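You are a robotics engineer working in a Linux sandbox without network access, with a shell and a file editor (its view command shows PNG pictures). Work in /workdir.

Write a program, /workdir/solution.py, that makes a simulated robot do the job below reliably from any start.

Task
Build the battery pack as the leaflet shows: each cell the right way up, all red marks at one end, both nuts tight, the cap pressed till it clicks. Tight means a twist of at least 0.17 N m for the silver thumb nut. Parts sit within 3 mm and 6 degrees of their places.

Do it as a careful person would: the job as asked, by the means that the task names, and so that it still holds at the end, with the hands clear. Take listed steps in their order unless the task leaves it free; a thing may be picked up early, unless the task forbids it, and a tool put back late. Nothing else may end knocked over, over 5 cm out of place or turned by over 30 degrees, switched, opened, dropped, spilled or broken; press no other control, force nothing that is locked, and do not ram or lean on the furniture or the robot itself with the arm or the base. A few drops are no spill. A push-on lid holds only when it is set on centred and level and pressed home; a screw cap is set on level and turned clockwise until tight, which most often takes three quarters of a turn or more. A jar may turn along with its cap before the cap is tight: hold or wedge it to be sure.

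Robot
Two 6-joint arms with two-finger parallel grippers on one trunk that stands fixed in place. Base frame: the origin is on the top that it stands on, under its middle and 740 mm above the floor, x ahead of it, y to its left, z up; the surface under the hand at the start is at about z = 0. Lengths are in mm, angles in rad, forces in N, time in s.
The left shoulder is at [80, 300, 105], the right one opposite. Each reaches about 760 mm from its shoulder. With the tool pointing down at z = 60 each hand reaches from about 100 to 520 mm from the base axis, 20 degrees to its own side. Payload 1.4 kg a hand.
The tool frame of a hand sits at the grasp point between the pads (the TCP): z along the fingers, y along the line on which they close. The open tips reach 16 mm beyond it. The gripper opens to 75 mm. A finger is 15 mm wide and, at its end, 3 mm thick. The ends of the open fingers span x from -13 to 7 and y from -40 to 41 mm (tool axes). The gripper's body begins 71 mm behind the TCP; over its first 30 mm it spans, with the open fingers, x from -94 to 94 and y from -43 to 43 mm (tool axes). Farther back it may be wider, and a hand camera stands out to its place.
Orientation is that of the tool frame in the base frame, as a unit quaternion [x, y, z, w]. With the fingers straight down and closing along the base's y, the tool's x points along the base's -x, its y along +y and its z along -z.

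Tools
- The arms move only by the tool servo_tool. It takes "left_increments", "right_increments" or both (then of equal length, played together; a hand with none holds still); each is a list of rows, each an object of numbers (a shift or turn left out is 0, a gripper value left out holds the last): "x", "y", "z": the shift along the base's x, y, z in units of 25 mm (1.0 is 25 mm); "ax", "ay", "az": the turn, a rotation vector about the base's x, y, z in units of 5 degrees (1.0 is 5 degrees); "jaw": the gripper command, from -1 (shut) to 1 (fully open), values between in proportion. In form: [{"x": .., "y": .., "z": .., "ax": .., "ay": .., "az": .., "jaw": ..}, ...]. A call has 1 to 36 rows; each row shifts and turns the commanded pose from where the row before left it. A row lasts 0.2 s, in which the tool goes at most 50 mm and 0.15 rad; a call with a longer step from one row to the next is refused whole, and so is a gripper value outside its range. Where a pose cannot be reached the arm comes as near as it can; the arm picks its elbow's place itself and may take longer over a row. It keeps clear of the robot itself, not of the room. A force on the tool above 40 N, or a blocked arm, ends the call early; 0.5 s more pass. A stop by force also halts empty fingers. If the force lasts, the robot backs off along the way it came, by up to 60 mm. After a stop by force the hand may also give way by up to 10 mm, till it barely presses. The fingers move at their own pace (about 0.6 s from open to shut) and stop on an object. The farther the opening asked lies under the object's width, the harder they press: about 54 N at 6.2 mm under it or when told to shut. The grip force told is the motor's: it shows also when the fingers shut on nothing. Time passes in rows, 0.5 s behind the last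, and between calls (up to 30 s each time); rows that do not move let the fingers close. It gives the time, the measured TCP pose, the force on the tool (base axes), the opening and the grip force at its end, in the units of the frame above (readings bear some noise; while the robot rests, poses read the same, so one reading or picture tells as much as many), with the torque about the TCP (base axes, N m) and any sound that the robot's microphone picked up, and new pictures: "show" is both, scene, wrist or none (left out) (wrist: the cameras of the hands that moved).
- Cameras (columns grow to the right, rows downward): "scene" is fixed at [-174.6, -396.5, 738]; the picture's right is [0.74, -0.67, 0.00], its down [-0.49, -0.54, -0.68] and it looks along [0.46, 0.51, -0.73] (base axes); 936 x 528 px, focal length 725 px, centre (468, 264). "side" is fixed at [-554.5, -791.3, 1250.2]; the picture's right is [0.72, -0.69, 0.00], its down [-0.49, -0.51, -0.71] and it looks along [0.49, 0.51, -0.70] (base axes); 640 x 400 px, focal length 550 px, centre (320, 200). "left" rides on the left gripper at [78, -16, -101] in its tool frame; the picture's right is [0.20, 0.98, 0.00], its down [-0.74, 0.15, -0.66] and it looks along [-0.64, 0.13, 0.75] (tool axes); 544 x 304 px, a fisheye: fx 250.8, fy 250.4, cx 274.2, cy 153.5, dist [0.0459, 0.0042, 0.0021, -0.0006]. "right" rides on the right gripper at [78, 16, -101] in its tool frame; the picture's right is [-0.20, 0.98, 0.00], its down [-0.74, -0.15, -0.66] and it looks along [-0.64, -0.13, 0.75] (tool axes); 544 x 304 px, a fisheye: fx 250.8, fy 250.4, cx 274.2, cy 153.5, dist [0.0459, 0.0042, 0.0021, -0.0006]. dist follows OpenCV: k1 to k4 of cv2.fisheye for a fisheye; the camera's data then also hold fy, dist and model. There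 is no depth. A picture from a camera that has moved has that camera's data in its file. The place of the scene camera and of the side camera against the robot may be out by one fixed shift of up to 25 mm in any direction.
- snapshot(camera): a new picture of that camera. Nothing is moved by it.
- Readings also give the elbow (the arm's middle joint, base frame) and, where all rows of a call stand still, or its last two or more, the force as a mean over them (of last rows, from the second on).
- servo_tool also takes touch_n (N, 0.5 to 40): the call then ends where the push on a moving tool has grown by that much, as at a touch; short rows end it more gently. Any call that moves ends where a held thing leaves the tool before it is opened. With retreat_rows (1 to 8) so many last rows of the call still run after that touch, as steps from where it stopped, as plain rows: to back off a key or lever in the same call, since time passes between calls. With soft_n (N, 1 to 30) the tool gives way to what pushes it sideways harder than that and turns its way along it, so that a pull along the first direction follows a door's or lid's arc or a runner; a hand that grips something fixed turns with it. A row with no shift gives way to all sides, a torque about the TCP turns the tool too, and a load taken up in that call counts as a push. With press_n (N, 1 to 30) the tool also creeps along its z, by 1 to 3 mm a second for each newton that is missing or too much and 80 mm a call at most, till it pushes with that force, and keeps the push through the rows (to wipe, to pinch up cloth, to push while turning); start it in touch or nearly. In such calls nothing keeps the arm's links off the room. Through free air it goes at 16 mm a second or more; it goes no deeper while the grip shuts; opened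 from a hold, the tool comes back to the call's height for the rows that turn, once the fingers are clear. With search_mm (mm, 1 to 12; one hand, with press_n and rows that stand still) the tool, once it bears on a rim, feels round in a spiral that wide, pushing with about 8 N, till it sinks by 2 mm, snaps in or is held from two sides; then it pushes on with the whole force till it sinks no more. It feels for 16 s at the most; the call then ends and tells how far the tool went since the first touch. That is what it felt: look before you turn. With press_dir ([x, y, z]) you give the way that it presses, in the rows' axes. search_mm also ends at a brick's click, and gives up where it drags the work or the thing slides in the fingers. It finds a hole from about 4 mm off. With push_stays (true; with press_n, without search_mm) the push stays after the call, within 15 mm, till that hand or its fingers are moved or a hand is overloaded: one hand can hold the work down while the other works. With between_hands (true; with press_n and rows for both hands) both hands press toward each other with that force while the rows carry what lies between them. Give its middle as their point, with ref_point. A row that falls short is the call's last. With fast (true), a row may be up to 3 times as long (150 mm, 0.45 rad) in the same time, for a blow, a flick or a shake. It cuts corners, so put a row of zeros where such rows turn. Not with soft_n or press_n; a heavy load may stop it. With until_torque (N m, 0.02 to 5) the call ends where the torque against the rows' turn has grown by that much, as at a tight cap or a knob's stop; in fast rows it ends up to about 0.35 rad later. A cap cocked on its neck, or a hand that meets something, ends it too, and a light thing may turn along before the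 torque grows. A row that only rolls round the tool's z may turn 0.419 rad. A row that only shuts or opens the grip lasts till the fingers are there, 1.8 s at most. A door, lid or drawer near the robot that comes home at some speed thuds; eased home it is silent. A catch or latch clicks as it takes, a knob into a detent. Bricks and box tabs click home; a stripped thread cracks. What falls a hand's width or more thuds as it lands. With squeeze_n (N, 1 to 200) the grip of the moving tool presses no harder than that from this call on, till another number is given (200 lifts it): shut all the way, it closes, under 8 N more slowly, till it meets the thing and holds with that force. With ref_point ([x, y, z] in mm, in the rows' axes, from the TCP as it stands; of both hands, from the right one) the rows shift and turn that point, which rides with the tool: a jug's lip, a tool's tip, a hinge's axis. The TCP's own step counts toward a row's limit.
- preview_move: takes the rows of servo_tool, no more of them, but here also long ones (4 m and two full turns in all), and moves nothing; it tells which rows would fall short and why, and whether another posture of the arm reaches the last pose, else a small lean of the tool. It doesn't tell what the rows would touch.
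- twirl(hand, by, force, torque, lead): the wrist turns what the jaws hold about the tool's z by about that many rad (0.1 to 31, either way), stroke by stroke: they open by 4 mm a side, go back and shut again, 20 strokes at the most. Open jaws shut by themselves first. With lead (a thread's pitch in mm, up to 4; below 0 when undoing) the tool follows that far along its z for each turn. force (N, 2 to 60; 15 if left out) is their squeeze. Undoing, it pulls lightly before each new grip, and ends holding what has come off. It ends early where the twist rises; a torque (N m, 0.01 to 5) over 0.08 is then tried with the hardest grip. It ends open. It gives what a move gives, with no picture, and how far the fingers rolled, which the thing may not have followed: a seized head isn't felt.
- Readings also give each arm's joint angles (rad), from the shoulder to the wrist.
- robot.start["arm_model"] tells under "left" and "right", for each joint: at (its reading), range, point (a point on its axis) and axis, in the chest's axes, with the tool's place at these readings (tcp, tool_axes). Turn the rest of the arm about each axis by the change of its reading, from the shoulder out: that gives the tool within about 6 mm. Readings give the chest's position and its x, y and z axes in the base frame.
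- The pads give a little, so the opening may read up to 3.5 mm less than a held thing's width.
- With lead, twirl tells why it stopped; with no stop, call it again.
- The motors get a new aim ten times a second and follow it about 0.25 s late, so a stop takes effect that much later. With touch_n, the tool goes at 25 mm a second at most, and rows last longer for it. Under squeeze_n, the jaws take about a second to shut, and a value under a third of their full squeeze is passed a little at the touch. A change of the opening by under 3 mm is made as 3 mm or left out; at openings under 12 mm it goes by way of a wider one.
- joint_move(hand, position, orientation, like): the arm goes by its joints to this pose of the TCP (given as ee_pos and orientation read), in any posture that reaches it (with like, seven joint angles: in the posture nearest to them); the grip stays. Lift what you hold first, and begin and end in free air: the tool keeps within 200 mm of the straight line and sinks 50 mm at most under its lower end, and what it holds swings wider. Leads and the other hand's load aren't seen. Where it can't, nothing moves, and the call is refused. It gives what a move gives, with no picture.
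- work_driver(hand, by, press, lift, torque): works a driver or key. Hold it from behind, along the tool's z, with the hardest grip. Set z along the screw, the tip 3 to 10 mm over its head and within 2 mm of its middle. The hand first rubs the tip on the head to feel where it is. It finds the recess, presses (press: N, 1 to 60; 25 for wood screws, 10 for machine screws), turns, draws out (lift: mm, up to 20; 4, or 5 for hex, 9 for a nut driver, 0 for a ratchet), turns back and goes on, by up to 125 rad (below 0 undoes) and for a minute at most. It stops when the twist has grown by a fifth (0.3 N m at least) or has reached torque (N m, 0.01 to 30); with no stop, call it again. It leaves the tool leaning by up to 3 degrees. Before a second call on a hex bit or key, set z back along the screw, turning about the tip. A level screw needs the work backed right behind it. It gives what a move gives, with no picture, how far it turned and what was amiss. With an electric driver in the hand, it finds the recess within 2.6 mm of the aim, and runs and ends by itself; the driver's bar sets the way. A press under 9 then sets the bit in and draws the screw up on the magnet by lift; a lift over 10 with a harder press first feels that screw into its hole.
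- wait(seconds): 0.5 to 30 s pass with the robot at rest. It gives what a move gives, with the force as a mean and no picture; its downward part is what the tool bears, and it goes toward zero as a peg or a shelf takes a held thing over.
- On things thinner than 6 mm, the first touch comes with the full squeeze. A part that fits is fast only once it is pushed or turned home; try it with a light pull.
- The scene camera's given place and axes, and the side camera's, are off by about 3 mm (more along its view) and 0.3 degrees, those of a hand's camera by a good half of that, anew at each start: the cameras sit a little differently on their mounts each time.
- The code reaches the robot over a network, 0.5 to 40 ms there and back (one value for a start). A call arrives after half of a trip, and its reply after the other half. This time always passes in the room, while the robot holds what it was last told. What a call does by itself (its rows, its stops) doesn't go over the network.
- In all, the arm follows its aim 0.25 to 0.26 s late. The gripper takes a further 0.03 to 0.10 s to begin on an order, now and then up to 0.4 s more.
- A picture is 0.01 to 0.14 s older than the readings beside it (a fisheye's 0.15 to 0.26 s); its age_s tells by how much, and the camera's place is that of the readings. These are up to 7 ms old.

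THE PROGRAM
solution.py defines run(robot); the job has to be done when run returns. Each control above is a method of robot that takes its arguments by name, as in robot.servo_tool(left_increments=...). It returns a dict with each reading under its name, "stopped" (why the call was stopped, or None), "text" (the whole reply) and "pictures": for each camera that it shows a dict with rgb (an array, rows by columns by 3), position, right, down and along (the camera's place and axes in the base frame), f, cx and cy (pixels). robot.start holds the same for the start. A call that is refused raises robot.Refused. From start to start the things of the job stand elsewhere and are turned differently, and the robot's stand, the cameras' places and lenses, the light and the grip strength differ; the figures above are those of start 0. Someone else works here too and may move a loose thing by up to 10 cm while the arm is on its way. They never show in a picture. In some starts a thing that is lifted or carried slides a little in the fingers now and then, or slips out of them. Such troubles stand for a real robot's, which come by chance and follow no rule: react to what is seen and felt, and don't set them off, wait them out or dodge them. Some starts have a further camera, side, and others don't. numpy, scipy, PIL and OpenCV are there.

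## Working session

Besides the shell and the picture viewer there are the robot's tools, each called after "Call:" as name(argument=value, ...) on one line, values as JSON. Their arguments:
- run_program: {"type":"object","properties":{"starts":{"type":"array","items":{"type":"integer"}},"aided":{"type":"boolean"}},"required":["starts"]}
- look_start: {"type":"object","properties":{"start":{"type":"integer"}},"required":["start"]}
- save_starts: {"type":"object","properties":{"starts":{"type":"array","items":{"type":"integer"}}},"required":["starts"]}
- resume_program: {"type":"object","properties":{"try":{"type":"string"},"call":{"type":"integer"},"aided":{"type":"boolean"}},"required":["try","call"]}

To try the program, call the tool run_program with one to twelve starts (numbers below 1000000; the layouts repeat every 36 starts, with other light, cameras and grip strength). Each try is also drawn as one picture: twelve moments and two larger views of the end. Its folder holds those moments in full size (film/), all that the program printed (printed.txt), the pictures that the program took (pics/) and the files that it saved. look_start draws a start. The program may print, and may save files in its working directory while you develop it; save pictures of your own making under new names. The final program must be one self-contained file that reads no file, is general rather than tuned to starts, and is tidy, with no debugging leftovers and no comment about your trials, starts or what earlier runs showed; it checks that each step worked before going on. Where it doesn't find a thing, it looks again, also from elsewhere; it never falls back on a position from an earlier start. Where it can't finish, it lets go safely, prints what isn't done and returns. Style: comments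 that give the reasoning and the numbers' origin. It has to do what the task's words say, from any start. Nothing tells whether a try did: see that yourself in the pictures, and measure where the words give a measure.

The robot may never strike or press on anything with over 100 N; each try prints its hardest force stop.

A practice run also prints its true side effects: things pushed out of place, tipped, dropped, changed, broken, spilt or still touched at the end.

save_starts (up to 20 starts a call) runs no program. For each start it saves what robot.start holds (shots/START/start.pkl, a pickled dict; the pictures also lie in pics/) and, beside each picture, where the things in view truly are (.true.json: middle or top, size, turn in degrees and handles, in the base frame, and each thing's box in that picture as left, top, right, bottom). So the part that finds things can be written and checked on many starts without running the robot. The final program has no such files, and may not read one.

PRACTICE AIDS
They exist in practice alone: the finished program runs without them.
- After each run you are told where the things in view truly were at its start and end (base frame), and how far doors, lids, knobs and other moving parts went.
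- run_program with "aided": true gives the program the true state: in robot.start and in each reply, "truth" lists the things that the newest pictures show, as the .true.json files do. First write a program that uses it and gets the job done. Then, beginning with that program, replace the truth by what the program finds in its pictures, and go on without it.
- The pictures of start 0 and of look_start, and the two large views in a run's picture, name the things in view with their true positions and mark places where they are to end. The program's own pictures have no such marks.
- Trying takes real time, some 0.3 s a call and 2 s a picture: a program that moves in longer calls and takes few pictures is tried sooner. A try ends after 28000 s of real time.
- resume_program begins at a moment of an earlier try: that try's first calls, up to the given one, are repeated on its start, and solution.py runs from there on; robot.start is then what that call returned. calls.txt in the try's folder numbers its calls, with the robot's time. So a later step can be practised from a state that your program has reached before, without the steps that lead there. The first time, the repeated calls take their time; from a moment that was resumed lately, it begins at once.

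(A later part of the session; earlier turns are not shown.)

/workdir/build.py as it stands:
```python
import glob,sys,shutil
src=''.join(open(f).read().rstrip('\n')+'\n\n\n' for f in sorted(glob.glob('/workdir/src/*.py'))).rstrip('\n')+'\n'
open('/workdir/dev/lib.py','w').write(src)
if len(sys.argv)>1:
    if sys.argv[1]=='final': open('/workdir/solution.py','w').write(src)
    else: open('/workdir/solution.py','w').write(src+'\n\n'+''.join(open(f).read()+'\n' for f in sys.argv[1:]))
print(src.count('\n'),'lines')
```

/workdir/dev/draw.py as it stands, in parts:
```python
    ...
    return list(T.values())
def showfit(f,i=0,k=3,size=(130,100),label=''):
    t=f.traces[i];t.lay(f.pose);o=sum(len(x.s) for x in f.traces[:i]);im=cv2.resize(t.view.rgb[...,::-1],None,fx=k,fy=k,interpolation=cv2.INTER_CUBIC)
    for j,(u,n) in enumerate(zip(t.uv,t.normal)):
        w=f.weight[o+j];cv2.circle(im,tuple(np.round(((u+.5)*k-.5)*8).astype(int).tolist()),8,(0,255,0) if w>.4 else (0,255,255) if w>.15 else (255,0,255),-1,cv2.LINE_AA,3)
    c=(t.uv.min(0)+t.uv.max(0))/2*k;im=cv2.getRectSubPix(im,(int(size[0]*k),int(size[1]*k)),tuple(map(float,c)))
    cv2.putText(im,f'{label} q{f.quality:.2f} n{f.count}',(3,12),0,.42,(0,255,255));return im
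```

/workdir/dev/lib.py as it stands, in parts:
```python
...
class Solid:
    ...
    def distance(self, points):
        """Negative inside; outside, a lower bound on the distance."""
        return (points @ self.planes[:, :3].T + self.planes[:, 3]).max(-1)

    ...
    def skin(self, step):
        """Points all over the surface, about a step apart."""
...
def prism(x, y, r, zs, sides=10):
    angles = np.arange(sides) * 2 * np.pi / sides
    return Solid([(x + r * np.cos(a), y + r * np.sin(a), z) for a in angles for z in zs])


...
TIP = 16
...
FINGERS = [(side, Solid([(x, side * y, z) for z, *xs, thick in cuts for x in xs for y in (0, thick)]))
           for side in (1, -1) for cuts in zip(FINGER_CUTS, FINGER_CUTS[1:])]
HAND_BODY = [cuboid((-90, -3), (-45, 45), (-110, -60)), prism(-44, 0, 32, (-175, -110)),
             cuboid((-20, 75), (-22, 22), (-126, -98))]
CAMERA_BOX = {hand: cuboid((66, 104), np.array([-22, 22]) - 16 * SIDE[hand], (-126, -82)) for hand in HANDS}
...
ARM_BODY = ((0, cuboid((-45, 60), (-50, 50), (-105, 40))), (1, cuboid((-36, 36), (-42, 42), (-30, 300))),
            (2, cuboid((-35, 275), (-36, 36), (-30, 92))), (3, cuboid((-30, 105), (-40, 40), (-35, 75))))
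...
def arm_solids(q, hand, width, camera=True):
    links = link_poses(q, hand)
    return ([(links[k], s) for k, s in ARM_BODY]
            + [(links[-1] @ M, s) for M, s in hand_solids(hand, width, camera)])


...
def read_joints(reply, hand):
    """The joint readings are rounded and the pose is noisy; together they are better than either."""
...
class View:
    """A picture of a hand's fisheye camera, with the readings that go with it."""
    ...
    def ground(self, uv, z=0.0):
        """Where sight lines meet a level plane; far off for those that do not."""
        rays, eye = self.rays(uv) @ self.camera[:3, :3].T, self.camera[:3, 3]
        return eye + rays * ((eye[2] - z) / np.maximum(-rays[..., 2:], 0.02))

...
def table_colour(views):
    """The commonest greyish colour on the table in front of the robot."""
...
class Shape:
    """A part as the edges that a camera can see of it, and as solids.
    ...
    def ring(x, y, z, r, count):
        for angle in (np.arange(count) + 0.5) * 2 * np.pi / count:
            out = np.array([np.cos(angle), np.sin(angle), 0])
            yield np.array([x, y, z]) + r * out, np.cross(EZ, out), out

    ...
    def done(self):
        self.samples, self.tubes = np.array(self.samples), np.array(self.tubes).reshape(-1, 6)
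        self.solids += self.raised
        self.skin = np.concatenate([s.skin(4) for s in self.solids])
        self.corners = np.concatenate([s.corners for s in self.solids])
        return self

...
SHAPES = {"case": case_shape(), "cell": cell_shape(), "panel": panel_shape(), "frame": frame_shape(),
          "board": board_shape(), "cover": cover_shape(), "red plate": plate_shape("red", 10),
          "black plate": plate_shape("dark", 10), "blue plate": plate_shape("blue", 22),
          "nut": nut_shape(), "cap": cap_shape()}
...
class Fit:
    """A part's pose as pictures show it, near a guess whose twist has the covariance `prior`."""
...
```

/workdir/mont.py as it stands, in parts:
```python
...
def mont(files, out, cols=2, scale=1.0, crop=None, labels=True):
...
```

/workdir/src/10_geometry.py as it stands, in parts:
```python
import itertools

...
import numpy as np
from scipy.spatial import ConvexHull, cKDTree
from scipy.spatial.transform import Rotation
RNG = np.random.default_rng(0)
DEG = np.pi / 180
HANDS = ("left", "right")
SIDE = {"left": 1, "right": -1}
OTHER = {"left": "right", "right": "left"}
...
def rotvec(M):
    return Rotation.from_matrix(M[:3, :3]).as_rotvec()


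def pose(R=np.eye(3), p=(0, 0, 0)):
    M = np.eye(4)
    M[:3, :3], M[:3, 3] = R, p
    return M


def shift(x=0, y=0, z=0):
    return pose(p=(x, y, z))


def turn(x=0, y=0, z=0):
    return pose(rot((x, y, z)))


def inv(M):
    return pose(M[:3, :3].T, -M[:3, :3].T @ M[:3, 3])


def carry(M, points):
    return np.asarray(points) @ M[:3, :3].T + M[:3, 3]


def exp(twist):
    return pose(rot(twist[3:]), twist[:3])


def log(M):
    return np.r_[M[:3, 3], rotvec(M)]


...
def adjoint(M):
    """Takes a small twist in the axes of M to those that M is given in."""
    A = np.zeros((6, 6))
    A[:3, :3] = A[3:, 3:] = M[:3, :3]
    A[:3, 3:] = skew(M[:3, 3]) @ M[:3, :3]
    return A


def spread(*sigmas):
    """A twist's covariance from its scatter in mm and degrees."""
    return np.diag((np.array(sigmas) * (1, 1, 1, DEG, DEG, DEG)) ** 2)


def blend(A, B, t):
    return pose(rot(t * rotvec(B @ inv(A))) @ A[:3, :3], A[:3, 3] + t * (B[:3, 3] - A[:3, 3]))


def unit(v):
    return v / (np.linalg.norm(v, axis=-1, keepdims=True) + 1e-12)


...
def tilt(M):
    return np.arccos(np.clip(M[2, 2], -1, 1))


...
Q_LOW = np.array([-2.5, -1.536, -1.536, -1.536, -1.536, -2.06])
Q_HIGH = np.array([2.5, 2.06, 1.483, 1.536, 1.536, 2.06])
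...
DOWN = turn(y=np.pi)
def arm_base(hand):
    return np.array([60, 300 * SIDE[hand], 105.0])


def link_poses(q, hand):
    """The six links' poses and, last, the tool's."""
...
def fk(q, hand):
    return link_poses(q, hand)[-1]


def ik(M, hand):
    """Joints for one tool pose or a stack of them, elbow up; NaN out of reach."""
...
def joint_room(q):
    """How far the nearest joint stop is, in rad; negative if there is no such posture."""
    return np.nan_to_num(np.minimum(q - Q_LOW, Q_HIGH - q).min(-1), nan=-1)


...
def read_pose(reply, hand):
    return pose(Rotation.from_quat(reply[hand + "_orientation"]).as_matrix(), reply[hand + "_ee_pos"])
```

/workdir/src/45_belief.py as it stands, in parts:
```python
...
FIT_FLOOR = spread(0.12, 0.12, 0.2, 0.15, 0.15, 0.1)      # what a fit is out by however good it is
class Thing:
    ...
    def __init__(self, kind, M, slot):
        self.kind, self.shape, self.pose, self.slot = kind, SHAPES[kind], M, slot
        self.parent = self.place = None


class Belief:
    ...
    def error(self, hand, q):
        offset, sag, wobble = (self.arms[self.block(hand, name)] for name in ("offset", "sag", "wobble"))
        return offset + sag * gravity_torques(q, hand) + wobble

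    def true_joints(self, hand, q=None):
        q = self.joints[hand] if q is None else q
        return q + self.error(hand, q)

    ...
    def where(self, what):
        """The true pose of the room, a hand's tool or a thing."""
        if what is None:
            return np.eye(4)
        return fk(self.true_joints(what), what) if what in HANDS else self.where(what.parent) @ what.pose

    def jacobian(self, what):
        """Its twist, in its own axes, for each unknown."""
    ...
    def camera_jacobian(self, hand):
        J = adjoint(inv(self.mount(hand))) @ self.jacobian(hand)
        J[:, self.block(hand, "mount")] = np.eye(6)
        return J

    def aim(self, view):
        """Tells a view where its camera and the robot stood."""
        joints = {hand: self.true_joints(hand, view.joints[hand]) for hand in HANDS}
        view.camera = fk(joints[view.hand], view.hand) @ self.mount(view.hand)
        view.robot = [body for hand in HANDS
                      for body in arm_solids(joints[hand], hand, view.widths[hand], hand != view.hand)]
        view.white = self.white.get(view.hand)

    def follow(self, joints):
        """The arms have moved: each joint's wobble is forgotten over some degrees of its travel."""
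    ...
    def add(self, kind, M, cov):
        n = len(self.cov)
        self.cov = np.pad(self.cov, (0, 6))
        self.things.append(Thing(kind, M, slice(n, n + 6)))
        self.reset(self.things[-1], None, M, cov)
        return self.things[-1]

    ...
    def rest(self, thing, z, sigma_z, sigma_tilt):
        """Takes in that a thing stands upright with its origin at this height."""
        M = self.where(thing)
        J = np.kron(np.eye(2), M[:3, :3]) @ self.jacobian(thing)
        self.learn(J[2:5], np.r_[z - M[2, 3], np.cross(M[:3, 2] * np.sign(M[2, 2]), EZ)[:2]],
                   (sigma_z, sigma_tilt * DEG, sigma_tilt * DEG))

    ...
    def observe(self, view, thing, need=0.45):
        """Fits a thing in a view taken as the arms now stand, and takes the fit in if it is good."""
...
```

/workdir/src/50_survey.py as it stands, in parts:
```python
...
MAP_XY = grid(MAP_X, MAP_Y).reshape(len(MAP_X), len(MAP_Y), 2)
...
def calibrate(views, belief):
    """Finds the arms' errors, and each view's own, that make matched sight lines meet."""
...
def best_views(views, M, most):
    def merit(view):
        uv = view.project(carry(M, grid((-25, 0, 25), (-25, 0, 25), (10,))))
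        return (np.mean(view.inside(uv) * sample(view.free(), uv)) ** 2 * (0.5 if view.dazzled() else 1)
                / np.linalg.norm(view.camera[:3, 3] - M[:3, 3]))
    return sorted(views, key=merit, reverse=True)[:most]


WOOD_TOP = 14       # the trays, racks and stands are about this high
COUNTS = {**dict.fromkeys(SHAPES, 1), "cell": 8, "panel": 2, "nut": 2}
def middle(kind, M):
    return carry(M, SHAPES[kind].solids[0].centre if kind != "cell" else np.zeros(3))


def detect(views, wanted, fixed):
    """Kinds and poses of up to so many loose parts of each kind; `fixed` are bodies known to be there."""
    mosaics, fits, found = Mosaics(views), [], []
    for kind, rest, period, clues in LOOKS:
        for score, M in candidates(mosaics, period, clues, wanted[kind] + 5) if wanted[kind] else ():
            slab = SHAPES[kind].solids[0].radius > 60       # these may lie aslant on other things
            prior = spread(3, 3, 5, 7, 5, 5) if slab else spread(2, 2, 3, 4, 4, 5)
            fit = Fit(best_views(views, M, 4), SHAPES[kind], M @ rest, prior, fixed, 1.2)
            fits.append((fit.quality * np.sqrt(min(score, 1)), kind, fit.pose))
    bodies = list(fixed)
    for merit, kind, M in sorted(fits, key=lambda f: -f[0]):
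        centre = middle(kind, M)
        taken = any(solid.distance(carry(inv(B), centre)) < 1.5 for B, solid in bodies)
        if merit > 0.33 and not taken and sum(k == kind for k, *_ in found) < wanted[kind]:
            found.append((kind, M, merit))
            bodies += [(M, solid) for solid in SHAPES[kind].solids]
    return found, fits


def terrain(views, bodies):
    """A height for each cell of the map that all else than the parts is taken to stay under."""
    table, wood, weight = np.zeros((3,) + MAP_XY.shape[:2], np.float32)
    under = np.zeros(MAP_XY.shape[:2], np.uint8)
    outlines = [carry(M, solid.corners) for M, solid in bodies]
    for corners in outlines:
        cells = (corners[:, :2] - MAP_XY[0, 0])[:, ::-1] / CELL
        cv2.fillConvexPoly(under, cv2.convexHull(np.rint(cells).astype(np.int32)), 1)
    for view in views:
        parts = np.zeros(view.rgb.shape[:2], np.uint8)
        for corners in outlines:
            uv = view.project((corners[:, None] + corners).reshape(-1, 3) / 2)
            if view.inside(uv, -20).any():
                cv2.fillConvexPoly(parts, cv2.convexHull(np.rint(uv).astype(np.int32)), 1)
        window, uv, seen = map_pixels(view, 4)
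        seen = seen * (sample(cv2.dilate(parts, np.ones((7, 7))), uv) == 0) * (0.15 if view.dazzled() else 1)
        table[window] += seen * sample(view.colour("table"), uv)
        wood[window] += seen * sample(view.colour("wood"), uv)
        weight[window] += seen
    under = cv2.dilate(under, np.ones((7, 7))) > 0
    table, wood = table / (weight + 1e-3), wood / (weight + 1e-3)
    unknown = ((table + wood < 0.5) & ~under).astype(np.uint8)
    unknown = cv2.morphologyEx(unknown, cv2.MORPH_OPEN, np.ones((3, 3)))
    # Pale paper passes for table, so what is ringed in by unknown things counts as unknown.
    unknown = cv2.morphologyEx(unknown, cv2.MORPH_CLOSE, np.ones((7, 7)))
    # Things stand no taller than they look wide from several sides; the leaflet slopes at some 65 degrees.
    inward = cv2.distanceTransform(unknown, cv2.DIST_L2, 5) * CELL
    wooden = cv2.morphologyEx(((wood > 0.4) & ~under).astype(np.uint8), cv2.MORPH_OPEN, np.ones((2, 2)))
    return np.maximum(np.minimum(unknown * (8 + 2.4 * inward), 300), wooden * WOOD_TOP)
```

View /workdir/v/a.png

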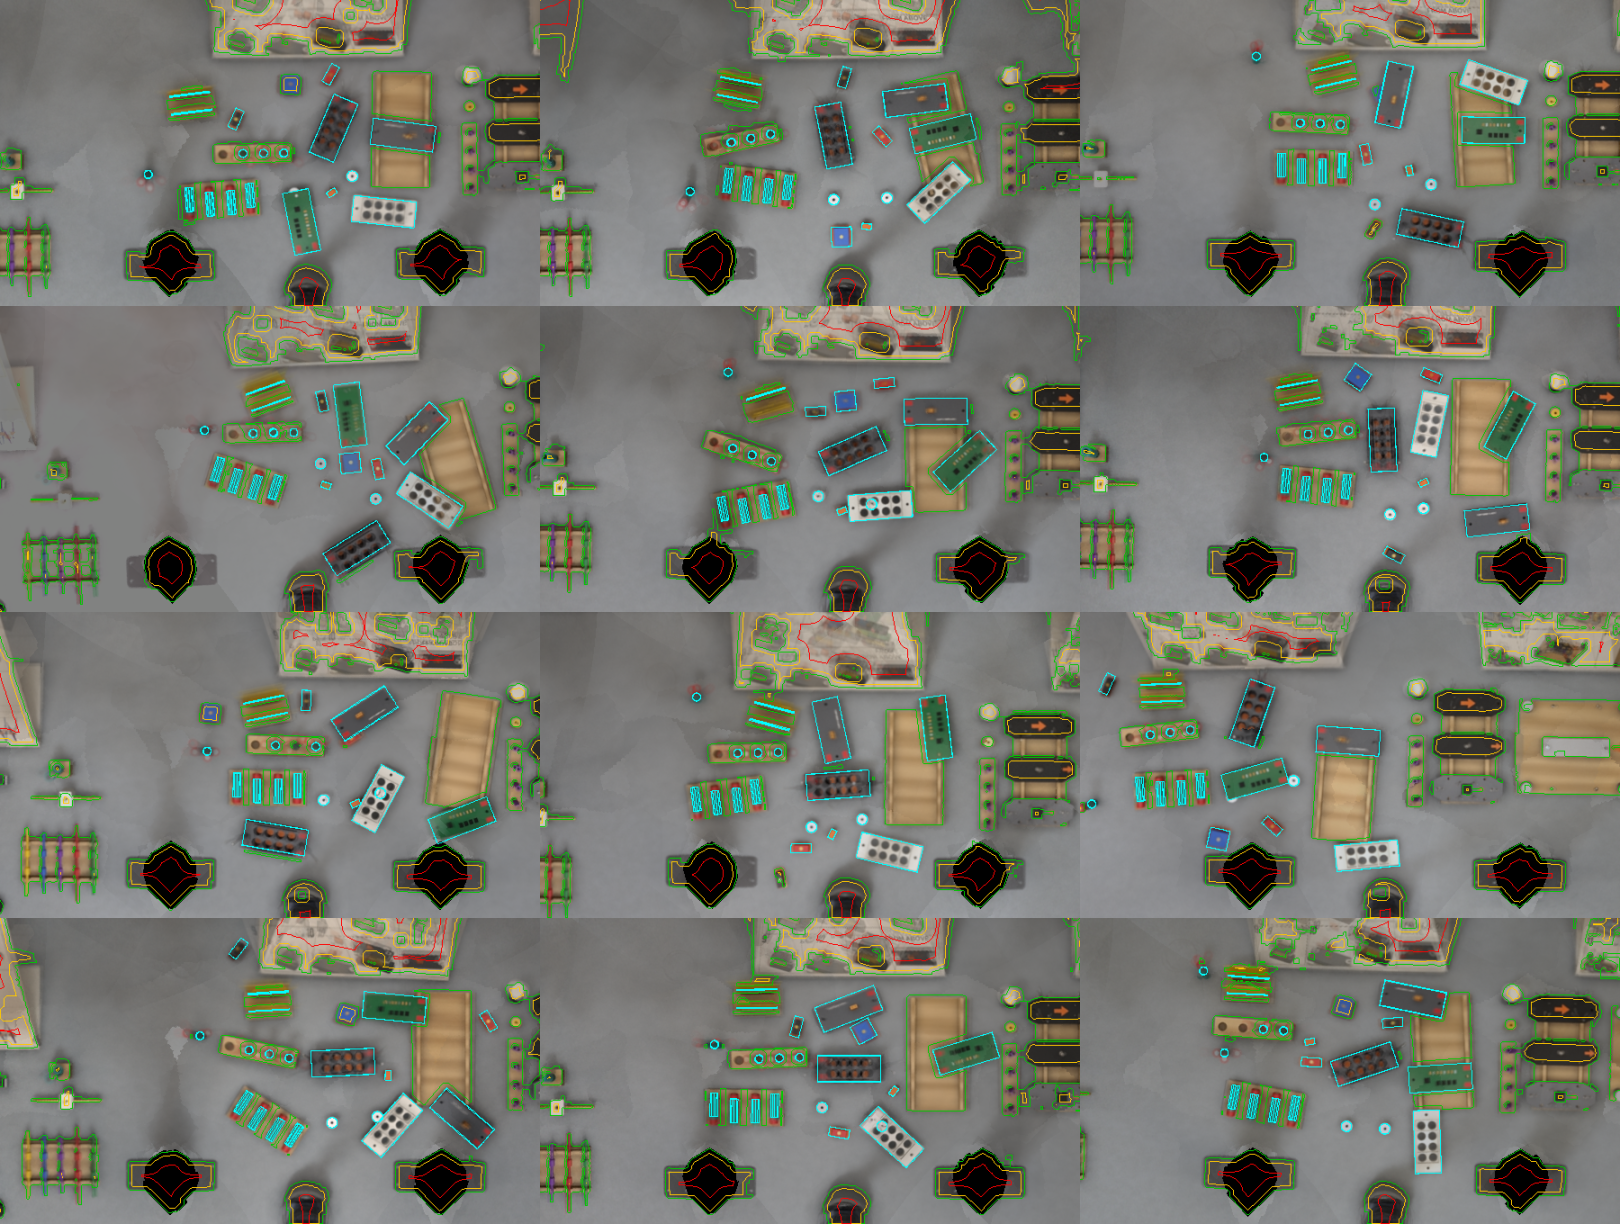

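```bash
cd /workdir; df -h . | tail -1; python3 - <<'E'
s=open('/workdir/src/50_survey.py').read()
s=s.replace('''    # Pale paper passes for table, so what is ringed in by unknown things counts as unknown.
    unknown = cv2.morphologyEx(unknown, cv2.MORPH_CLOSE, np.ones((7, 7)))
''','''    # Pale paper passes for table, so a leaflet, far off and wide, is taken to fill all behind its front.
    far = cv2.morphologyEx(unknown * (MAP_XY[..., 0] > 470), cv2.MORPH_CLOSE, np.ones((5, 21)))
    front = cv2.morphologyEx(np.maximum.accumulate(far, 0), cv2.MORPH_OPEN, np.ones((1, 100)))
    unknown |= front
''')
s=s.replace("    return found, fits\n","    return found\n")
open('/workdir/src/50_survey.py','w').write(s)
E
cat > src/60_motion.py <<'E'
# ------------------------------------------------------------------ motion

ROW_TIME = 0.2
ROW_SHIFT, ROW_TURN = 46, 0.14          # just under what a row may do
FULL_OPEN = 75


class Stuck(Exception):
    """A move or a step cannot go on as it was planned."""


def gap(bodies, points, limit=20.0):
    """The least distance from the bodies to the points, up to a limit."""
    for M, solid in bodies:
        off = points - carry(M, solid.centre)
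        near = points[np.einsum("ij,ij->i", off, off) < (solid.radius + max(limit, 0)) ** 2]
        if len(near):
            limit = min(limit, solid.distance((near - M[:3, 3]) @ M[:3, :3]).min())
    return limit


ARM_SKINS = {solid: solid.skin(9) for solid in
             [s for _, s in FINGERS + list(ARM_BODY)] + HAND_BODY + list(CAMERA_BOX.values())}


class Room:
    """What one arm has to keep clear of."""

    def __init__(self, arms, hand, but=()):
        belief, other = arms.belief, OTHER[hand]
        self.hand = hand
        clouds = [carry(belief.where(t), t.shape.skin) for t in belief.things if t not in but and t.parent != hand]
        near = arm_solids(belief.true_joints(other), other, arms.width(other))
        near.append((link_poses(belief.true_joints(hand), hand)[0], ARM_BODY[0][1]))
        clouds += [carry(M, ARM_SKINS[solid]) for M, solid in near] + [arms.mast]
        land = np.c_[MAP_XY[::2, ::2].reshape(-1, 2), arms.ground[::2, ::2].ravel()]
        self.wood = land[land[:, 2] == WOOD_TOP]
        self.hard = np.concatenate(clouds + [land[(land[:, 2] > 0) & (land[:, 2] != WOOD_TOP)]])

    def clearance(self, q, width, load=(), wood=False):
        """The room left round the arm at true joints q; the fingertips may reach the table."""
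        bodies = arm_solids(q, self.hand, width)[2:]
        tool = fk(q, self.hand)
        points = self.wood if wood else self.hard
        points = points[np.abs(points[:, :2] - tool[:2, 3]).max(1) < 330]
        tips = [b for b in bodies if b[1].corners[:, 2].max() == TIP]
        bulk = [b for b in bodies if b[1].corners[:, 2].max() != TIP]
        lowest = min(carry(M, solid.corners)[:, 2].min() for M, solid in bulk)
        # Far from the fingertips the shapes and their places are less sure, hence the 2 mm.
        return gap(tips + [(tool @ M, solid) for M, solid in load], points, min(gap(bulk, points), lowest + 4) - 2)


def eased(count):
    """Fractions of a way for so many rows, gentle at both ends."""
    t = np.arange(1, count + 1) / count
    return 0.35 * t + 0.65 * (0.5 - 0.5 * np.cos(np.pi * t))


class Arms:
    """Moves the two arms, to true poses, and keeps the belief in step with the readings."""

    def __init__(self, robot):
        self.robot, self.reply = robot, robot.start
        self.belief = Belief(robot.start)
        self.aims = {hand: read_pose(robot.start, hand) for hand in HANDS}      # where the rows have left off
        self.ground = np.zeros(MAP_XY.shape[:2])
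        # The scene camera's mast rises from the origin toward a knee under the camera.
        lean = unit(np.asarray(robot.start["pictures"]["scene"]["position"]) - (0, 0, 250))
        pole = [ring + (0, 0, 60) + t * lean for t in range(0, 500, 15) for ring, *_ in Shape.ring(0, 0, 0, 40, 14)]
        self.mast = np.concatenate([pole, prism(0, 0, 58, (0, 60), 16).skin(8)])

    def width(self, hand):
        return self.reply[hand + "_gripper_width"]

    def held(self, hand):
        return next((t for t in self.belief.things if t.parent == hand), None)

    def load(self, hand):
        thing = self.held(hand)
        return [(thing.pose, solid) for solid in thing.shape.solids] if thing else []

    def call(self, tool, **arguments):
        try:
            self.reply = getattr(self.robot, tool)(**arguments)
        except self.robot.Refused as refusal:
            raise Stuck(f"{tool} was refused: {refusal}") from refusal
        self.belief.follow({hand: read_joints(self.reply, hand) for hand in HANDS})
        return self.reply

    def play(self, paths, widths=None, **options):
        """Runs poses, as the readings would give them, as rows. Returns why it stopped early, or None."""
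        count = max(map(len, paths.values()))
        for first in range(0, count, 36):
            arguments = {}
            for hand, path in paths.items():
                rows = arguments[hand + "_increments"] = []
                for M in (list(path) + [path[-1]] * (count - len(path)))[first:first + 36]:
                    step = np.r_[(M - self.aims[hand])[:3, 3] / 25, rotvec(M @ inv(self.aims[hand])) / (5 * DEG)]
                    rows.append(dict(zip(("x", "y", "z", "ax", "ay", "az"), step.tolist())))
                    self.aims[hand] = M
                if hand in (widths or {}):
                    rows[0]["jaw"] = float(np.clip(2 * widths[hand] / FULL_OPEN - 1, -1, 1))
            reply = self.call("servo_tool", **arguments, **options)
            short = "out of reach" in reply["text"]
            for hand in paths:
                if reply["stopped"] or short or "press_n" in options or "soft_n" in options:
                    self.aims[hand] = read_pose(reply, hand)
            if reply["stopped"] or short:
                return reply["stopped"] or "out of reach"
        return None

    def as_read(self, hand, M):
        """The joint readings at which the tool truly has this pose."""
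        q = ik(M, hand)
        if joint_room(q) < -0.06:
            raise Stuck("a pose is out of reach")
        return q - self.belief.error(hand, q)

    def joint_rows(self, hand, postures, pace=1.0):
        knots = np.array([ik(self.aims[hand], hand)] + list(postures))
        knots[0] = self.belief.joints[hand] if np.isnan(knots[0]).any() else knots[0]
        fine = np.concatenate([np.linspace(a, b, 12, endpoint=False) for a, b in zip(knots, knots[1:])] + [knots[-1:]])
        poses = [fk(q, hand) for q in fine]
        effort = np.cumsum([0] + [max(np.linalg.norm((b - a)[:3, 3]) / ROW_SHIFT,
                                      np.linalg.norm(rotvec(b @ inv(a))) / ROW_TURN, 1e-6)
                                  for a, b in zip(poses, poses[1:])])
        at = effort[-1] * eased(int(1.42 * effort[-1] / pace) + 2)
        return [fk(q, hand) for q in np.stack([np.interp(at, effort, column) for column in fine.T], 1)]

    def route(self, hand, goal, width):
        """True postures that lead to a goal posture with room to spare."""
        room, start, load = Room(self, hand), self.belief.true_joints(hand), self.load(hand)

        def clear(q):
            low = min([carry(fk(q, hand) @ M, s.corners)[:, 2].min() for M, s in load] + [fk(q, hand)[2, 3] - TIP])
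            return min(room.clearance(q, width, load), low - WOOD_TOP + 12)

        def tightest(way, floor):
            least = 20
            for a, b in zip([start] + way, way):
                for q in np.linspace(a, b, int(np.abs(b - a) @ (24, 22, 20, 12, 10, 6)) + 2)[1:]:
                    # Near its ends a way need have no more room than they have.
                    ends = [c - 1.5 + 12 * np.abs(q - end).max() for end, c in ((start, first), (goal, last))]
                    least = min(least, clear(q) - min(12, *ends))
                    if least < floor:
                        return least
            return least

        def raised(q, by):
            return np.clip(q - by * np.array([0, 0.55, 0.45, 0, 0, 0]), Q_LOW + 0.1, Q_HIGH - 0.1)

        first, last = clear(start), clear(goal)
        ways = [[goal]] + [[raised(start, a), raised(goal, b), goal] for a, b in
                           ((0.15, 0.15), (0.35, 0.35), (0.35, 0), (0, 0.35), (0.6, 0.6))]
        for _ in range(25):
            via = raised((start + goal) / 2, 0.4) + RNG.normal(0, 0.3, 6)
            ways.append([raised(start, 0.2), np.clip(via, Q_LOW + 0.1, Q_HIGH - 0.1), raised(goal, 0.2), goal])
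        best, best_way = -7, None
        for way in ways:
            spare = tightest(way, best)
            if spare > best:
                best, best_way = spare, way
            if spare >= 0:
                break
        if best_way is None:
            raise Stuck("there is no free way for the arm")
        return best_way

    def travel(self, hand, goal, width=None):
        """Goes through free air to a true pose or posture."""
        goal = ik(goal, hand) if goal.ndim == 2 else goal
        if joint_room(goal) < -0.06:
            raise Stuck("a pose is out of reach")
        way = self.route(hand, goal, max(self.width(hand), width or 0))
        postures = [np.clip(q - self.belief.error(hand, q), Q_LOW + 0.01, Q_HIGH - 0.01) for q in way]
        stop = self.play({hand: self.joint_rows(hand, postures)}, None if width is None else {hand: width})
        if stop:
            raise Stuck(f"the {hand} arm stopped on its way: {stop}")

    def line(self, hand, goal, speed):
        """Rows straight from where the rows left off to a pose in reading terms, at so many mm a second."""
        start = self.aims[hand]
        count = max(np.linalg.norm((goal - start)[:3, 3]) / (speed * ROW_TIME),
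                    1.5 * np.linalg.norm(rotvec(goal @ inv(start))) / ROW_TURN)
        return [blend(start, goal, t) for t in eased(int(count) + 1)]

    def glide(self, hand, goal, speed=70, width=None, **options):
        """Goes straight to a true pose. Returns why it stopped early, or None."""
        rows = self.line(hand, fk(self.as_read(hand, goal), hand), speed)
        return self.play({hand: rows}, None if width is None else {hand: width}, **options)

    def settle(self, hand, goal, tolerance=0.6, tries=4):
        """Friction leaves the tool a millimetre or two off; a fading shiver of the joints halves that."""
        for _ in range(tries):
            now = self.belief.where(hand)
            miss = log(inv(now) @ goal)
            if np.linalg.norm(miss[:3]) < tolerance and np.linalg.norm(miss[3:]) < tolerance * DEG:
                break
            q = ik(self.aims[hand] @ exp(0.85 * miss), hand)
            if joint_room(q) < 0.012:
                break
            shiver = np.array([0.7, -1, 1.3, 0, 0, 0]) + np.array([0, 0, 0, -1, 1, 1])
            self.play({hand: [fk(q + a * DEG * shiver, hand) for a in (0.5, -0.4, 0.3, -0.2, 0.1, 0)]})

    def jaws(self, hand, width, **options):
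        self.play({hand: [self.aims[hand]] * 2}, {hand: width}, **options)
        return self.width(hand)

    def look(self, *hands):
        self.play({hand: [self.aims[hand]] for hand in hands}, show="wrist")
        views = [View(self.reply, hand) for hand in hands]
        for view in views:
            self.belief.aim(view)
        return views
E
cat > src/70_scene.py <<'E'
# ----------------------------------------------------------- looking round

def parked(hand):
    return np.array([0.25 * SIDE[hand], -0.35, 0.1, 1.4, 0, 0])


def survey_postures(hand):
    """With the wrist bent so, the camera looks straight down from some 360 mm, past the shut fingers."""
    for bend, bases in ((-1, (10, 35, 62, -15, -42)), (1, (-62, -35, -10, 15, 42))):
        for i, base in enumerate(bases):
            shoulder, elbow = ((0.25, -0.2), (-0.1, 0.2))[i % 2]
            yield np.array([base * DEG, shoulder, elbow, 1.45, 0.72 * bend, 1.6 * bend + 0.2 * SIDE[hand]])


class Scene(Arms):
    """Adds the finding of the parts."""

    def both(self, postures, **options):
        stop = self.play({hand: self.joint_rows(hand, [postures[hand]]) for hand in HANDS},
                         dict.fromkeys(HANDS, 0), **options)
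        if stop:
            raise Stuck(f"the arms stopped while looking round: {stop}")

    def loose(self, kind=None):
        return [t for t in self.belief.things if t.parent is None and t.kind != "case" and kind in (None, t.kind)]

    def survey(self):
        """Looks over the whole table and finds all loose parts anew."""
        belief, views = self.belief, []
        high = np.array([0.2, -0.35, 1.45, 0, 0])
        if belief.white:
            for hand in HANDS:
                self.travel(hand, np.r_[0, high])
        else:
            self.both({hand: np.r_[belief.joints[hand][0], high] for hand in HANDS})
        for postures in zip(*map(survey_postures, HANDS)):
            self.both(dict(zip(HANDS, postures)))
            views += self.look(*HANDS)
        self.both({hand: parked(hand) for hand in HANDS})
        now = dict(belief.joints)
        if not belief.white:
            belief.white = {hand: table_colour([v for v in views if v.hand == hand]) for hand in HANDS}
            calibrate(views, belief)
        else:
            calibrate(views, copy.deepcopy(belief))
        for view in views:
            view.maps.clear()
        for thing in self.loose():
            belief.things.remove(thing)
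        wanted = {kind: n - sum(t.kind == kind for t in belief.things) for kind, n in COUNTS.items()}
        for kind, M, _ in detect(views, wanted, belief.bodies()):
            thing = belief.add(kind, M, spread(3, 3, 4, 4, 4, 3))
            if kind == "case":
                belief.rest(thing, 0, 0.2, 0.1)
        self.ground = terrain(views, belief.bodies())
        # The large parts, of known size, tell the arms' errors better than specks can.
        for view in views:
            belief.follow(view.joints)
            for thing in belief.things:
                if thing.kind in ("case", "frame", "cover") and view in best_views(views, belief.where(thing), 6):
                    belief.observe(view, thing, 0.6)
        belief.follow(now)
E
sed -i 's/^import itertools/import copy\nimport itertools/; s/import ConvexHull, cKDTree/import ConvexHull/' src/10_geometry.py
python3 - <<'E'
s=open('/workdir/src/45_belief.py').read()
s=s.replace('''        self.kind, self.shape, self.pose, self.slot = kind, SHAPES[kind], M, slot
        self.parent = self.place = None
''','''        self.kind, self.pose, self.slot = kind, M, slot
        self.parent = self.place = None

    @property
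    def shape(self):
        return SHAPES[self.kind]
''')
open('/workdir/src/45_belief.py','w').write(s)
E
cat > dev/harness.py <<'E'
import pickle,os,sys,time,json,traceback
np.set_printoptions(precision=2,suppress=True,linewidth=170)
class Tap:
    """dev wrapper: counts calls, logs replies"""
    def __init__(s,robot,n=0): s._r=robot;s.start=robot.start;s.Refused=robot.Refused;s.n=n;s.f=open('trace.txt','w')
    def __getattr__(s,name):
        def f(**k):
            r=getattr(s._r,name)(**k);s.n+=1
            extra=[l for l in r['text'].split('\n') if l.split(':')[0].split('_')[0] not in('t','left','right','chest position','chest axes') and 'joints allow' not in l and 'picture' not in l]
            hs=[h for h in HANDS if h+'_increments' in k or k.get('hand')==h]
            who='>'.join(fr.name for fr in traceback.extract_stack()[:-1] if fr.name not in('run','call','play','<module>') and 'solution' in fr.filename)
            s.f.write(f"{s.n} t{r.get('t')} {who} n{len(k.get(hs[0]+'_increments',[]))} { {a:b for a,b in k.items() if 'incr' not in a} or ''} "+' '.join(f"{h[0]}{np.round(r[h+'_ee_pos'],1).tolist()} F{np.round(r[h+'_contact_force']).astype(int).tolist()} w{r[h+'_gripper_width']}" for h in hs)+f" {r['stopped'] or ''} {' | '.join(extra)}\n");s.f.flush()
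            return r
        return f
TAP=[None]
def note(*a):
    t=' '.join(str(x) for x in a);TAP[0].f.write('   # '+t+'\n');TAP[0].f.flush()
_observe=Belief.observe
def _obs(self,view,thing,*a,**k):
    self.aim(view);M0=self.where(thing);C0=view.camera;cov=self.cov.copy()
    J=self.jacobian(thing)-adjoint(inv(M0)@view.camera)@self.camera_jacobian(view.hand);prior=J@self.cov@J.T+FIT_FLOOR
    bl=[(self.where(t),t.kind) for t in self.things if t is not thing]
    f=_observe(self,view,thing,*a,**k)
    if TAP[0] and 'survey' not in [fr.name for fr in traceback.extract_stack()]:
        d=log(inv(M0)@f.pose);os.makedirs('fits',exist_ok=True);n=TAP[0].n;i=len(os.listdir('fits'))
        note(f"fit{i} {view.hand[0]} {thing.kind} q{f.quality:.2f} n{f.count} {'ok' if f.good else 'BAD'} d{np.round(d[:3],1).tolist()} {np.round(d[3:]/DEG,1).tolist()} sd{np.round(np.sqrt(np.diag(prior))[:3],1).tolist()}")
        v={k:x for k,x in view.__dict__.items() if k not in('maps','robot','rgb')};v['camera']=C0;v['rgb']=cv2.imencode('.png',view.rgb)[1]
        pickle.dump(dict(v=v,kind=thing.kind,guess=M0,prior=prior,pose=f.pose,bl=bl,q=f.quality,n=n,held=thing.parent if thing.parent in HANDS else None,true={h:self.true_joints(h,view.joints[h]) for h in HANDS}),open(f'fits/{i:03d}.pkl','wb'))
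    return f
Belief.observe=_obs
class _P(pickle.Pickler):
    def persistent_id(s,o):
        if isinstance(o,Tap): return 'robot'
class _U(pickle.Unpickler):
    def persistent_load(s,i): return TAP[0]
    def find_class(s,m,n): return globals()[n] if n in globals() and not m.startswith(('numpy','builtins','cv2')) else super().find_class(m,n)
def keep(job,tag):
    import types
    m=sys.modules.setdefault(Belief.__module__,types.ModuleType(Belief.__module__))
    for k,v in list(globals().items()):
        if isinstance(v,type): setattr(m,k,v)
    st=dict(job.__dict__);st['reply']={k:v for k,v in st['reply'].items() if k!='pictures'};st['ground']=st['ground'].astype(np.float32)
    os.makedirs('keep',exist_ok=True);_P(open(f'keep/{TAP[0].n:04d}_{tag}.pkl','wb')).dump(st)
def begin(robot,cls):
    """fresh start, or the kept state named in /workdir/resume.txt if this is a resumed try"""
    if robot.start['t']<0.5: TAP[0]=Tap(robot);return cls(TAP[0]),False
    f=open('/workdir/resume.txt').read().strip();TAP[0]=Tap(robot,int(os.path.basename(f)[:4]))
    job=cls.__new__(cls);job.__dict__.update(_U(open(f,'rb')).load());return job,True
E
cat > dev/x1.py <<'E'
def run(robot):
    job,res=begin(robot,Scene);t=time.time()
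    if not res: job.survey();keep(job,'survey')
    b=job.belief;print([t.kind[:3] for t in b.things],time.time()-t);seen={}
    for th in list(b.things):
        M=b.where(th);key=(th.kind,tilt(M)>.8)
        if seen.get(key,0)>=(2 if key==('cell',False) else 1): continue
        seen[key]=seen.get(key,0)+1
        c=middle(th.kind,M);hand=min(HANDS,key=lambda h:np.linalg.norm(arm_base(h)-c));az=np.arctan2(*(c-arm_base(hand))[1::-1]);top=carry(M,th.shape.corners)[:,2].max()
        for roll,pitch,back in((0,10,55),(85,0,30),(-85,0,30),(0,38,45))[:4 if th.kind in('red plate','blue plate','black plate','cap','nut','cover','frame','board') else 2]:
            G=shift(c[0],c[1],top)@turn(z=az+roll*DEG)@turn(y=-pitch*DEG)@DOWN@shift(x=-15,z=-back-16);q=ik(G,hand)
            if joint_room(q)<.05 or Room(job,hand).clearance(q,60)<6: continue
            try: job.travel(hand,G,60)
            except Stuck as e: print(th.kind,e);continue
            b.observe(job.look(hand)[0],th,.35)
        if hand=='right' or th.kind=='case': job.travel(hand,parked(hand))
        elif c[1]<120: job.travel(hand,parked(hand))
    print(time.time()-t)
E
python3 build.py dev/harness.py dev/x1.py
```

```text
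/dev/vda        252G  2.2G   79G   3% /
1420 lines
```

Call:
run_program(starts=[1,3])

```text
start 1: the program ran to its end; ended at 247 s after 94 calls; force stops 0; side effects: none; picture: runs/009_start1/film.png
truly, at the start (base frame, mm): cell case middle [349.0, 21.0, 51.0], turned -170.0 degrees; teal cell middle [226.0, 343.0, 33.0], turned -61.0 degrees; teal cell middle [335.0, 249.0, 39.0], turned -79.0 degrees; teal cell middle [244.0, 260.0, 15.0], turned -97.0 degrees; teal cell middle [239.0, 216.0, 15.0], turned -97.0 degrees; teal cell middle [344.0, 205.0, 39.0], turned -79.0 degrees; teal cell middle [353.0, 161.0, 39.0], turned -79.0 degrees; teal cell middle [232.0, 169.0, 15.0], turned -97.0 degrees; teal cell middle [227.0, 126.0, 15.0], turned -97.0 degrees; yellow side panel middle [434.0, 235.0, 31.0], turned -102.0 degrees; yellow side panel middle [473.0, 227.0, 31.0], turned -102.0 degrees; white cell frame middle [221.0, -210.0, 16.0], turned -47.0 degrees; red contact plate middle [346.0, -87.0, 6.0], turned 131.0 degrees; blue bridge plate middle [124.0, 6.0, 6.0], turned -178.0 degrees; black contact plate middle [480.0, -4.0, 6.0], turned 71.0 degrees; green balance board middle [350.0, -221.0, 18.0], turned -77.0 degrees
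truly, at the end (base frame, mm): cell case middle [349.0, 21.0, 51.0], turned -170.0 degrees; teal cell middle [226.0, 343.0, 33.0], turned -61.0 degrees; teal cell middle [335.0, 249.0, 39.0], turned -79.0 degrees; teal cell middle [244.0, 260.0, 15.0], turned -97.0 degrees; teal cell middle [239.0, 216.0, 15.0], turned -97.0 degrees; teal cell middle [344.0, 205.0, 39.0], turned -79.0 degrees; teal cell middle [353.0, 161.0, 39.0], turned -79.0 degrees; teal cell middle [232.0, 169.0, 15.0], turned -97.0 degrees; teal cell middle [227.0, 126.0, 15.0], turned -97.0 degrees; yellow side panel middle [434.0, 235.0, 31.0], turned -102.0 degrees; yellow side panel middle [473.0, 227.0, 31.0], turned -102.0 degrees; white cell frame middle [221.0, -210.0, 16.0], turned -47.0 degrees; red contact plate middle [346.0, -87.0, 6.0], turned 131.0 degrees; blue bridge plate middle [124.0, 6.0, 6.0], turned -178.0 degrees; black contact plate middle [480.0, -4.0, 6.0], turned 71.0 degrees; green balance board middle [350.0, -221.0, 18.0], turned -77.0 degrees
['cas', 'nut', 'fra', 'cov', 'nut', 'cap', 'cel', 'cel', 'cel', 'cel', 'pan', 'boa', 'cel', 'pan', 'red', 'bla', 'cel', 'cel', 'cel', 'blu'] 54.441946506500244
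192.3403046131134

start 3: the program ran to its end; ended at 251 s after 91 calls; force stops 0; side effects: none; picture: runs/009_start3/film.png
truly, at the start (base frame, mm): cell case middle [103.0, -116.0, 51.0], turned -60.0 degrees; teal cell middle [375.0, 217.0, 33.0], turned -50.0 degrees; teal cell middle [365.0, 107.0, 39.0], turned -90.0 degrees; teal cell middle [281.0, 193.0, 15.0], turned -109.0 degrees; teal cell middle [267.0, 150.0, 15.0], turned -109.0 degrees; teal cell middle [365.0, 62.0, 39.0], turned -90.0 degrees; teal cell middle [365.0, 17.0, 39.0], turned -90.0 degrees; teal cell middle [252.0, 106.0, 15.0], turned -109.0 degrees; teal cell middle [238.0, 65.0, 15.0], turned -109.0 degrees; yellow side panel middle [431.0, 67.0, 31.0], turned -71.0 degrees; yellow side panel middle [469.0, 80.0, 31.0], turned -71.0 degrees; white cell frame middle [207.0, -282.0, 17.0], turned -125.0 degrees; red contact plate middle [280.0, -168.0, 6.0], turned -79.0 degrees; blue bridge plate middle [295.0, -108.0, 6.0], turned 5.0 degrees; black contact plate middle [434.0, -47.0, 6.0], turned -78.0 degrees; green balance board middle [402.0, -110.0, 3.0], turned 6.0 degrees
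truly, at the end (base frame, mm): cell case middle [103.0, -116.0, 51.0], turned -60.0 degrees; teal cell middle [375.0, 217.0, 33.0], turned -50.0 degrees; teal cell middle [365.0, 107.0, 39.0], turned -90.0 degrees; teal cell middle [281.0, 193.0, 15.0], turned -109.0 degrees; teal cell middle [267.0, 150.0, 15.0], turned -109.0 degrees; teal cell middle [365.0, 62.0, 39.0], turned -90.0 degrees; teal cell middle [365.0, 17.0, 39.0], turned -90.0 degrees; teal cell middle [252.0, 106.0, 15.0], turned -109.0 degrees; teal cell middle [238.0, 65.0, 15.0], turned -109.0 degrees; yellow side panel middle [431.0, 67.0, 31.0], turned -71.0 degrees; yellow side panel middle [469.0, 80.0, 31.0], turned -71.0 degrees; white cell frame middle [207.0, -282.0, 17.0], turned -125.0 degrees; red contact plate middle [280.0, -168.0, 6.0], turned -79.0 degrees; blue bridge plate middle [295.0, -108.0, 6.0], turned 5.0 degrees; black contact plate middle [434.0, -47.0, 6.0], turned -78.0 degrees; green balance board middle [402.0, -110.0, 3.0], turned 6.0 degrees
['cas', 'fra', 'nut', 'nut', 'cel', 'cov', 'cel', 'pan', 'cel', 'cap', 'cel', 'cel', 'boa', 'pan', 'red', 'bla', 'cel', 'cel', 'cel'] 54.62538981437683
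200.54542088508606
```

```bash
cd /workdir
cat > dev/sf.py <<'E'
"""python3 dev/sf.py RUN[,RUN] [k=3 w=110 h=90 c=6 kind=.. raw=1] idx.. : refit and draw"""
import sys;sys.path[:0]=['/workdir/dev','/workdir']
from draw import *;from mont import mont
def loadfit(f):
    d=pickle.load(open(f,'rb'));v=View.__new__(View);v.__dict__.update(d['v']);v.rgb=cv2.imdecode(v.rgb,1);v.maps={}
    v.robot=[b for h in HANDS for b in arm_solids(d['true'][h],h,v.widths[h],h!=v.hand)];d['view']=v;d['blockers']=[(M,s) for M,k in d['bl'] for s in SHAPES[k].solids];return d
def refit(d): return Fit([d['view']],SHAPES[d['kind']],d['guess'],d['prior'],d['blockers'])
if __name__=='__main__':
    o=dict(k=3,w=110,h=90,c=5,kind='',raw=0,n=40);idx=[]
    for a in sys.argv[2:]:
        if '=' in a: k,x=a.split('=');o[k]=x if k=='kind' else float(x)
        else: idx.append(int(a))
    ims=[]
    for run in sys.argv[1].split(','):
        for f in sorted(glob.glob(f'/workdir/runs/{run}/fits/*.pkl')):
            i=int(f[-7:-4])
            if idx and i not in idx: continue
            if not any(k in pickle.load(open(f,'rb'))['kind'] for k in o['kind'].split(',')): continue
            d=loadfit(f);ft=refit(d)
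            if not ft.traces: print(i,'no traces');continue
            ims.append(showfit(ft,k=o['k'],size=(o['w'],o['h']),label=f"{run.split('start')[1]}/{i} {d['kind']}",raw=o['raw']))
    mont(ims[:int(o['n'])],'/workdir/v/a.png',int(o['c']),1)
E
sed -i "s/def showfit(f,i=0,k=3,size=(130,100),label=''):/def showfit(f,i=0,k=3,size=(130,100),label='',raw=0):/; s/enumerate(zip(t.uv,t.normal)):/enumerate(zip(t.uv,t.normal) if not raw else ()):/" dev/draw.py
grep -h '#' runs/009_start1/trace.txt | cut -c6-; python3 dev/sf.py 009_start1 kind=plate,cap,nut k=3.4 w=80 h=80 c=6
```

```text
fit0 l nut q0.56 n58 ok d[1.1, 0.1, 5.2] [-2.5, -1.4, 0.1] sd[3.4, 3.7, 4.3]
fit1 l nut q0.77 n57 ok d[-1.3, -0.9, 0.0] [-0.1, 0.3, -0.1] sd[2.0, 2.1, 2.5]
fit2 l nut q0.68 n59 ok d[1.5, 0.9, 0.3] [0.2, -1.0, 0.1] sd[1.6, 2.4, 2.3]
fit3 r frame q0.79 n148 ok d[0.8, 5.5, -2.0] [0.2, -0.1, -0.0] sd[1.2, 2.2, 1.0]
fit4 r frame q0.87 n124 ok d[-1.0, 1.7, -0.3] [0.0, -0.1, -0.1] sd[1.1, 1.5, 0.8]
fit5 r frame q0.87 n139 ok d[0.6, 1.4, -0.4] [0.1, -0.1, -0.1] sd[1.2, 1.3, 0.7]
fit6 r cover q0.91 n175 ok d[-0.5, 0.4, -0.2] [0.1, -0.1, -0.1] sd[1.3, 1.4, 1.6]
fit7 r cover q0.87 n88 ok d[-0.8, 0.7, -0.1] [0.1, 0.1, -0.1] sd[1.2, 1.2, 1.2]
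fit8 r cover q0.84 n117 ok d[-2.3, 0.6, -0.3] [0.1, 0.2, -0.2] sd[1.2, 1.2, 1.1]
fit9 r cover q0.94 n173 ok d[-0.0, 1.4, 0.1] [-0.0, -0.0, 0.0] sd[1.3, 2.1, 1.7]
fit10 r cap q0.66 n41 ok d[1.5, -0.3, 0.1] [-0.1, 1.3, -0.7] sd[3.3, 3.2, 4.1]
fit11 r cap q0.76 n41 ok d[-3.8, 0.8, 4.5] [3.1, 1.7, -0.4] sd[2.1, 1.4, 2.6]
fit12 l cell q0.74 n64 ok d[1.1, 0.8, 1.5] [-0.3, -0.8, 0.0] sd[3.4, 3.2, 4.2]
fit13 l cell q0.59 n64 ok d[-1.2, -0.7, 0.7] [0.2, -0.1, -0.0] sd[1.8, 1.5, 2.4]
fit14 l cell q0.76 n64 ok d[-2.1, 0.4, 0.3] [0.6, 2.5, 0.2] sd[3.2, 3.2, 4.3]
fit15 l cell q0.70 n58 ok d[0.2, 1.4, -1.3] [-0.4, -0.3, 0.0] sd[1.8, 1.4, 1.9]
fit16 l panel q0.66 n90 ok d[-0.0, -2.2, 5.4] [-2.7, 0.2, -0.1] sd[3.4, 3.4, 4.4]
fit17 l panel q0.32 n85 BAD d[-0.5, -1.7, -1.0] [0.1, -0.5, 0.4] sd[1.6, 1.8, 1.8]
fit18 r board q0.73 n193 ok d[-0.3, -1.8, 7.2] [1.2, -0.1, -0.1] sd[3.2, 3.3, 4.1]
fit19 r board q0.74 n130 ok d[0.6, -0.5, 0.6] [-0.2, -0.0, 0.1] sd[1.3, 1.5, 1.1]
fit20 r board q0.85 n106 ok d[0.4, -0.5, 0.4] [-0.2, 0.1, -0.3] sd[1.2, 1.4, 1.0]
fit21 r board q0.75 n187 ok d[0.1, 0.4, 0.6] [0.2, 0.0, -0.0] sd[1.0, 1.5, 1.5]
fit22 r red plate q0.57 n72 ok d[-0.7, -1.5, 0.9] [5.8, 0.0, -0.9] sd[3.3, 3.3, 4.2]
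fit23 r red plate q0.63 n64 ok d[-1.7, 3.4, 2.2] [1.2, 0.1, -0.5] sd[1.4, 2.1, 2.3]
fit24 r red plate q0.55 n68 ok d[1.4, -1.1, 2.1] [-0.8, -0.5, 0.1] sd[1.2, 1.5, 1.9]
fit25 l black plate q0.62 n43 ok d[1.1, -0.8, 2.5] [-0.8, -0.6, -0.8] sd[3.5, 3.7, 4.7]
fit26 l cell q0.39 n64 ok d[-0.8, 0.6, 3.4] [0.6, -0.0, 0.0] sd[3.3, 3.2, 4.2]
fit27 l cell q0.36 n62 ok d[-0.2, 0.3, 1.5] [-0.2, -0.4, 0.0] sd[2.2, 1.4, 2.4]
fit28 l blue plate q0.54 n92 ok d[1.2, -3.1, -0.5] [0.8, 0.9, 0.5] sd[3.2, 3.4, 4.2]
fit29 l blue plate q0.53 n82 ok d[1.7, 3.1, 0.7] [1.3, 0.7, 0.2] sd[1.4, 1.8, 1.7]
fit30 l blue plate q0.63 n92 ok d[0.2, -1.1, 1.9] [-0.3, 0.5, 0.2] sd[1.2, 1.8, 1.9]
```

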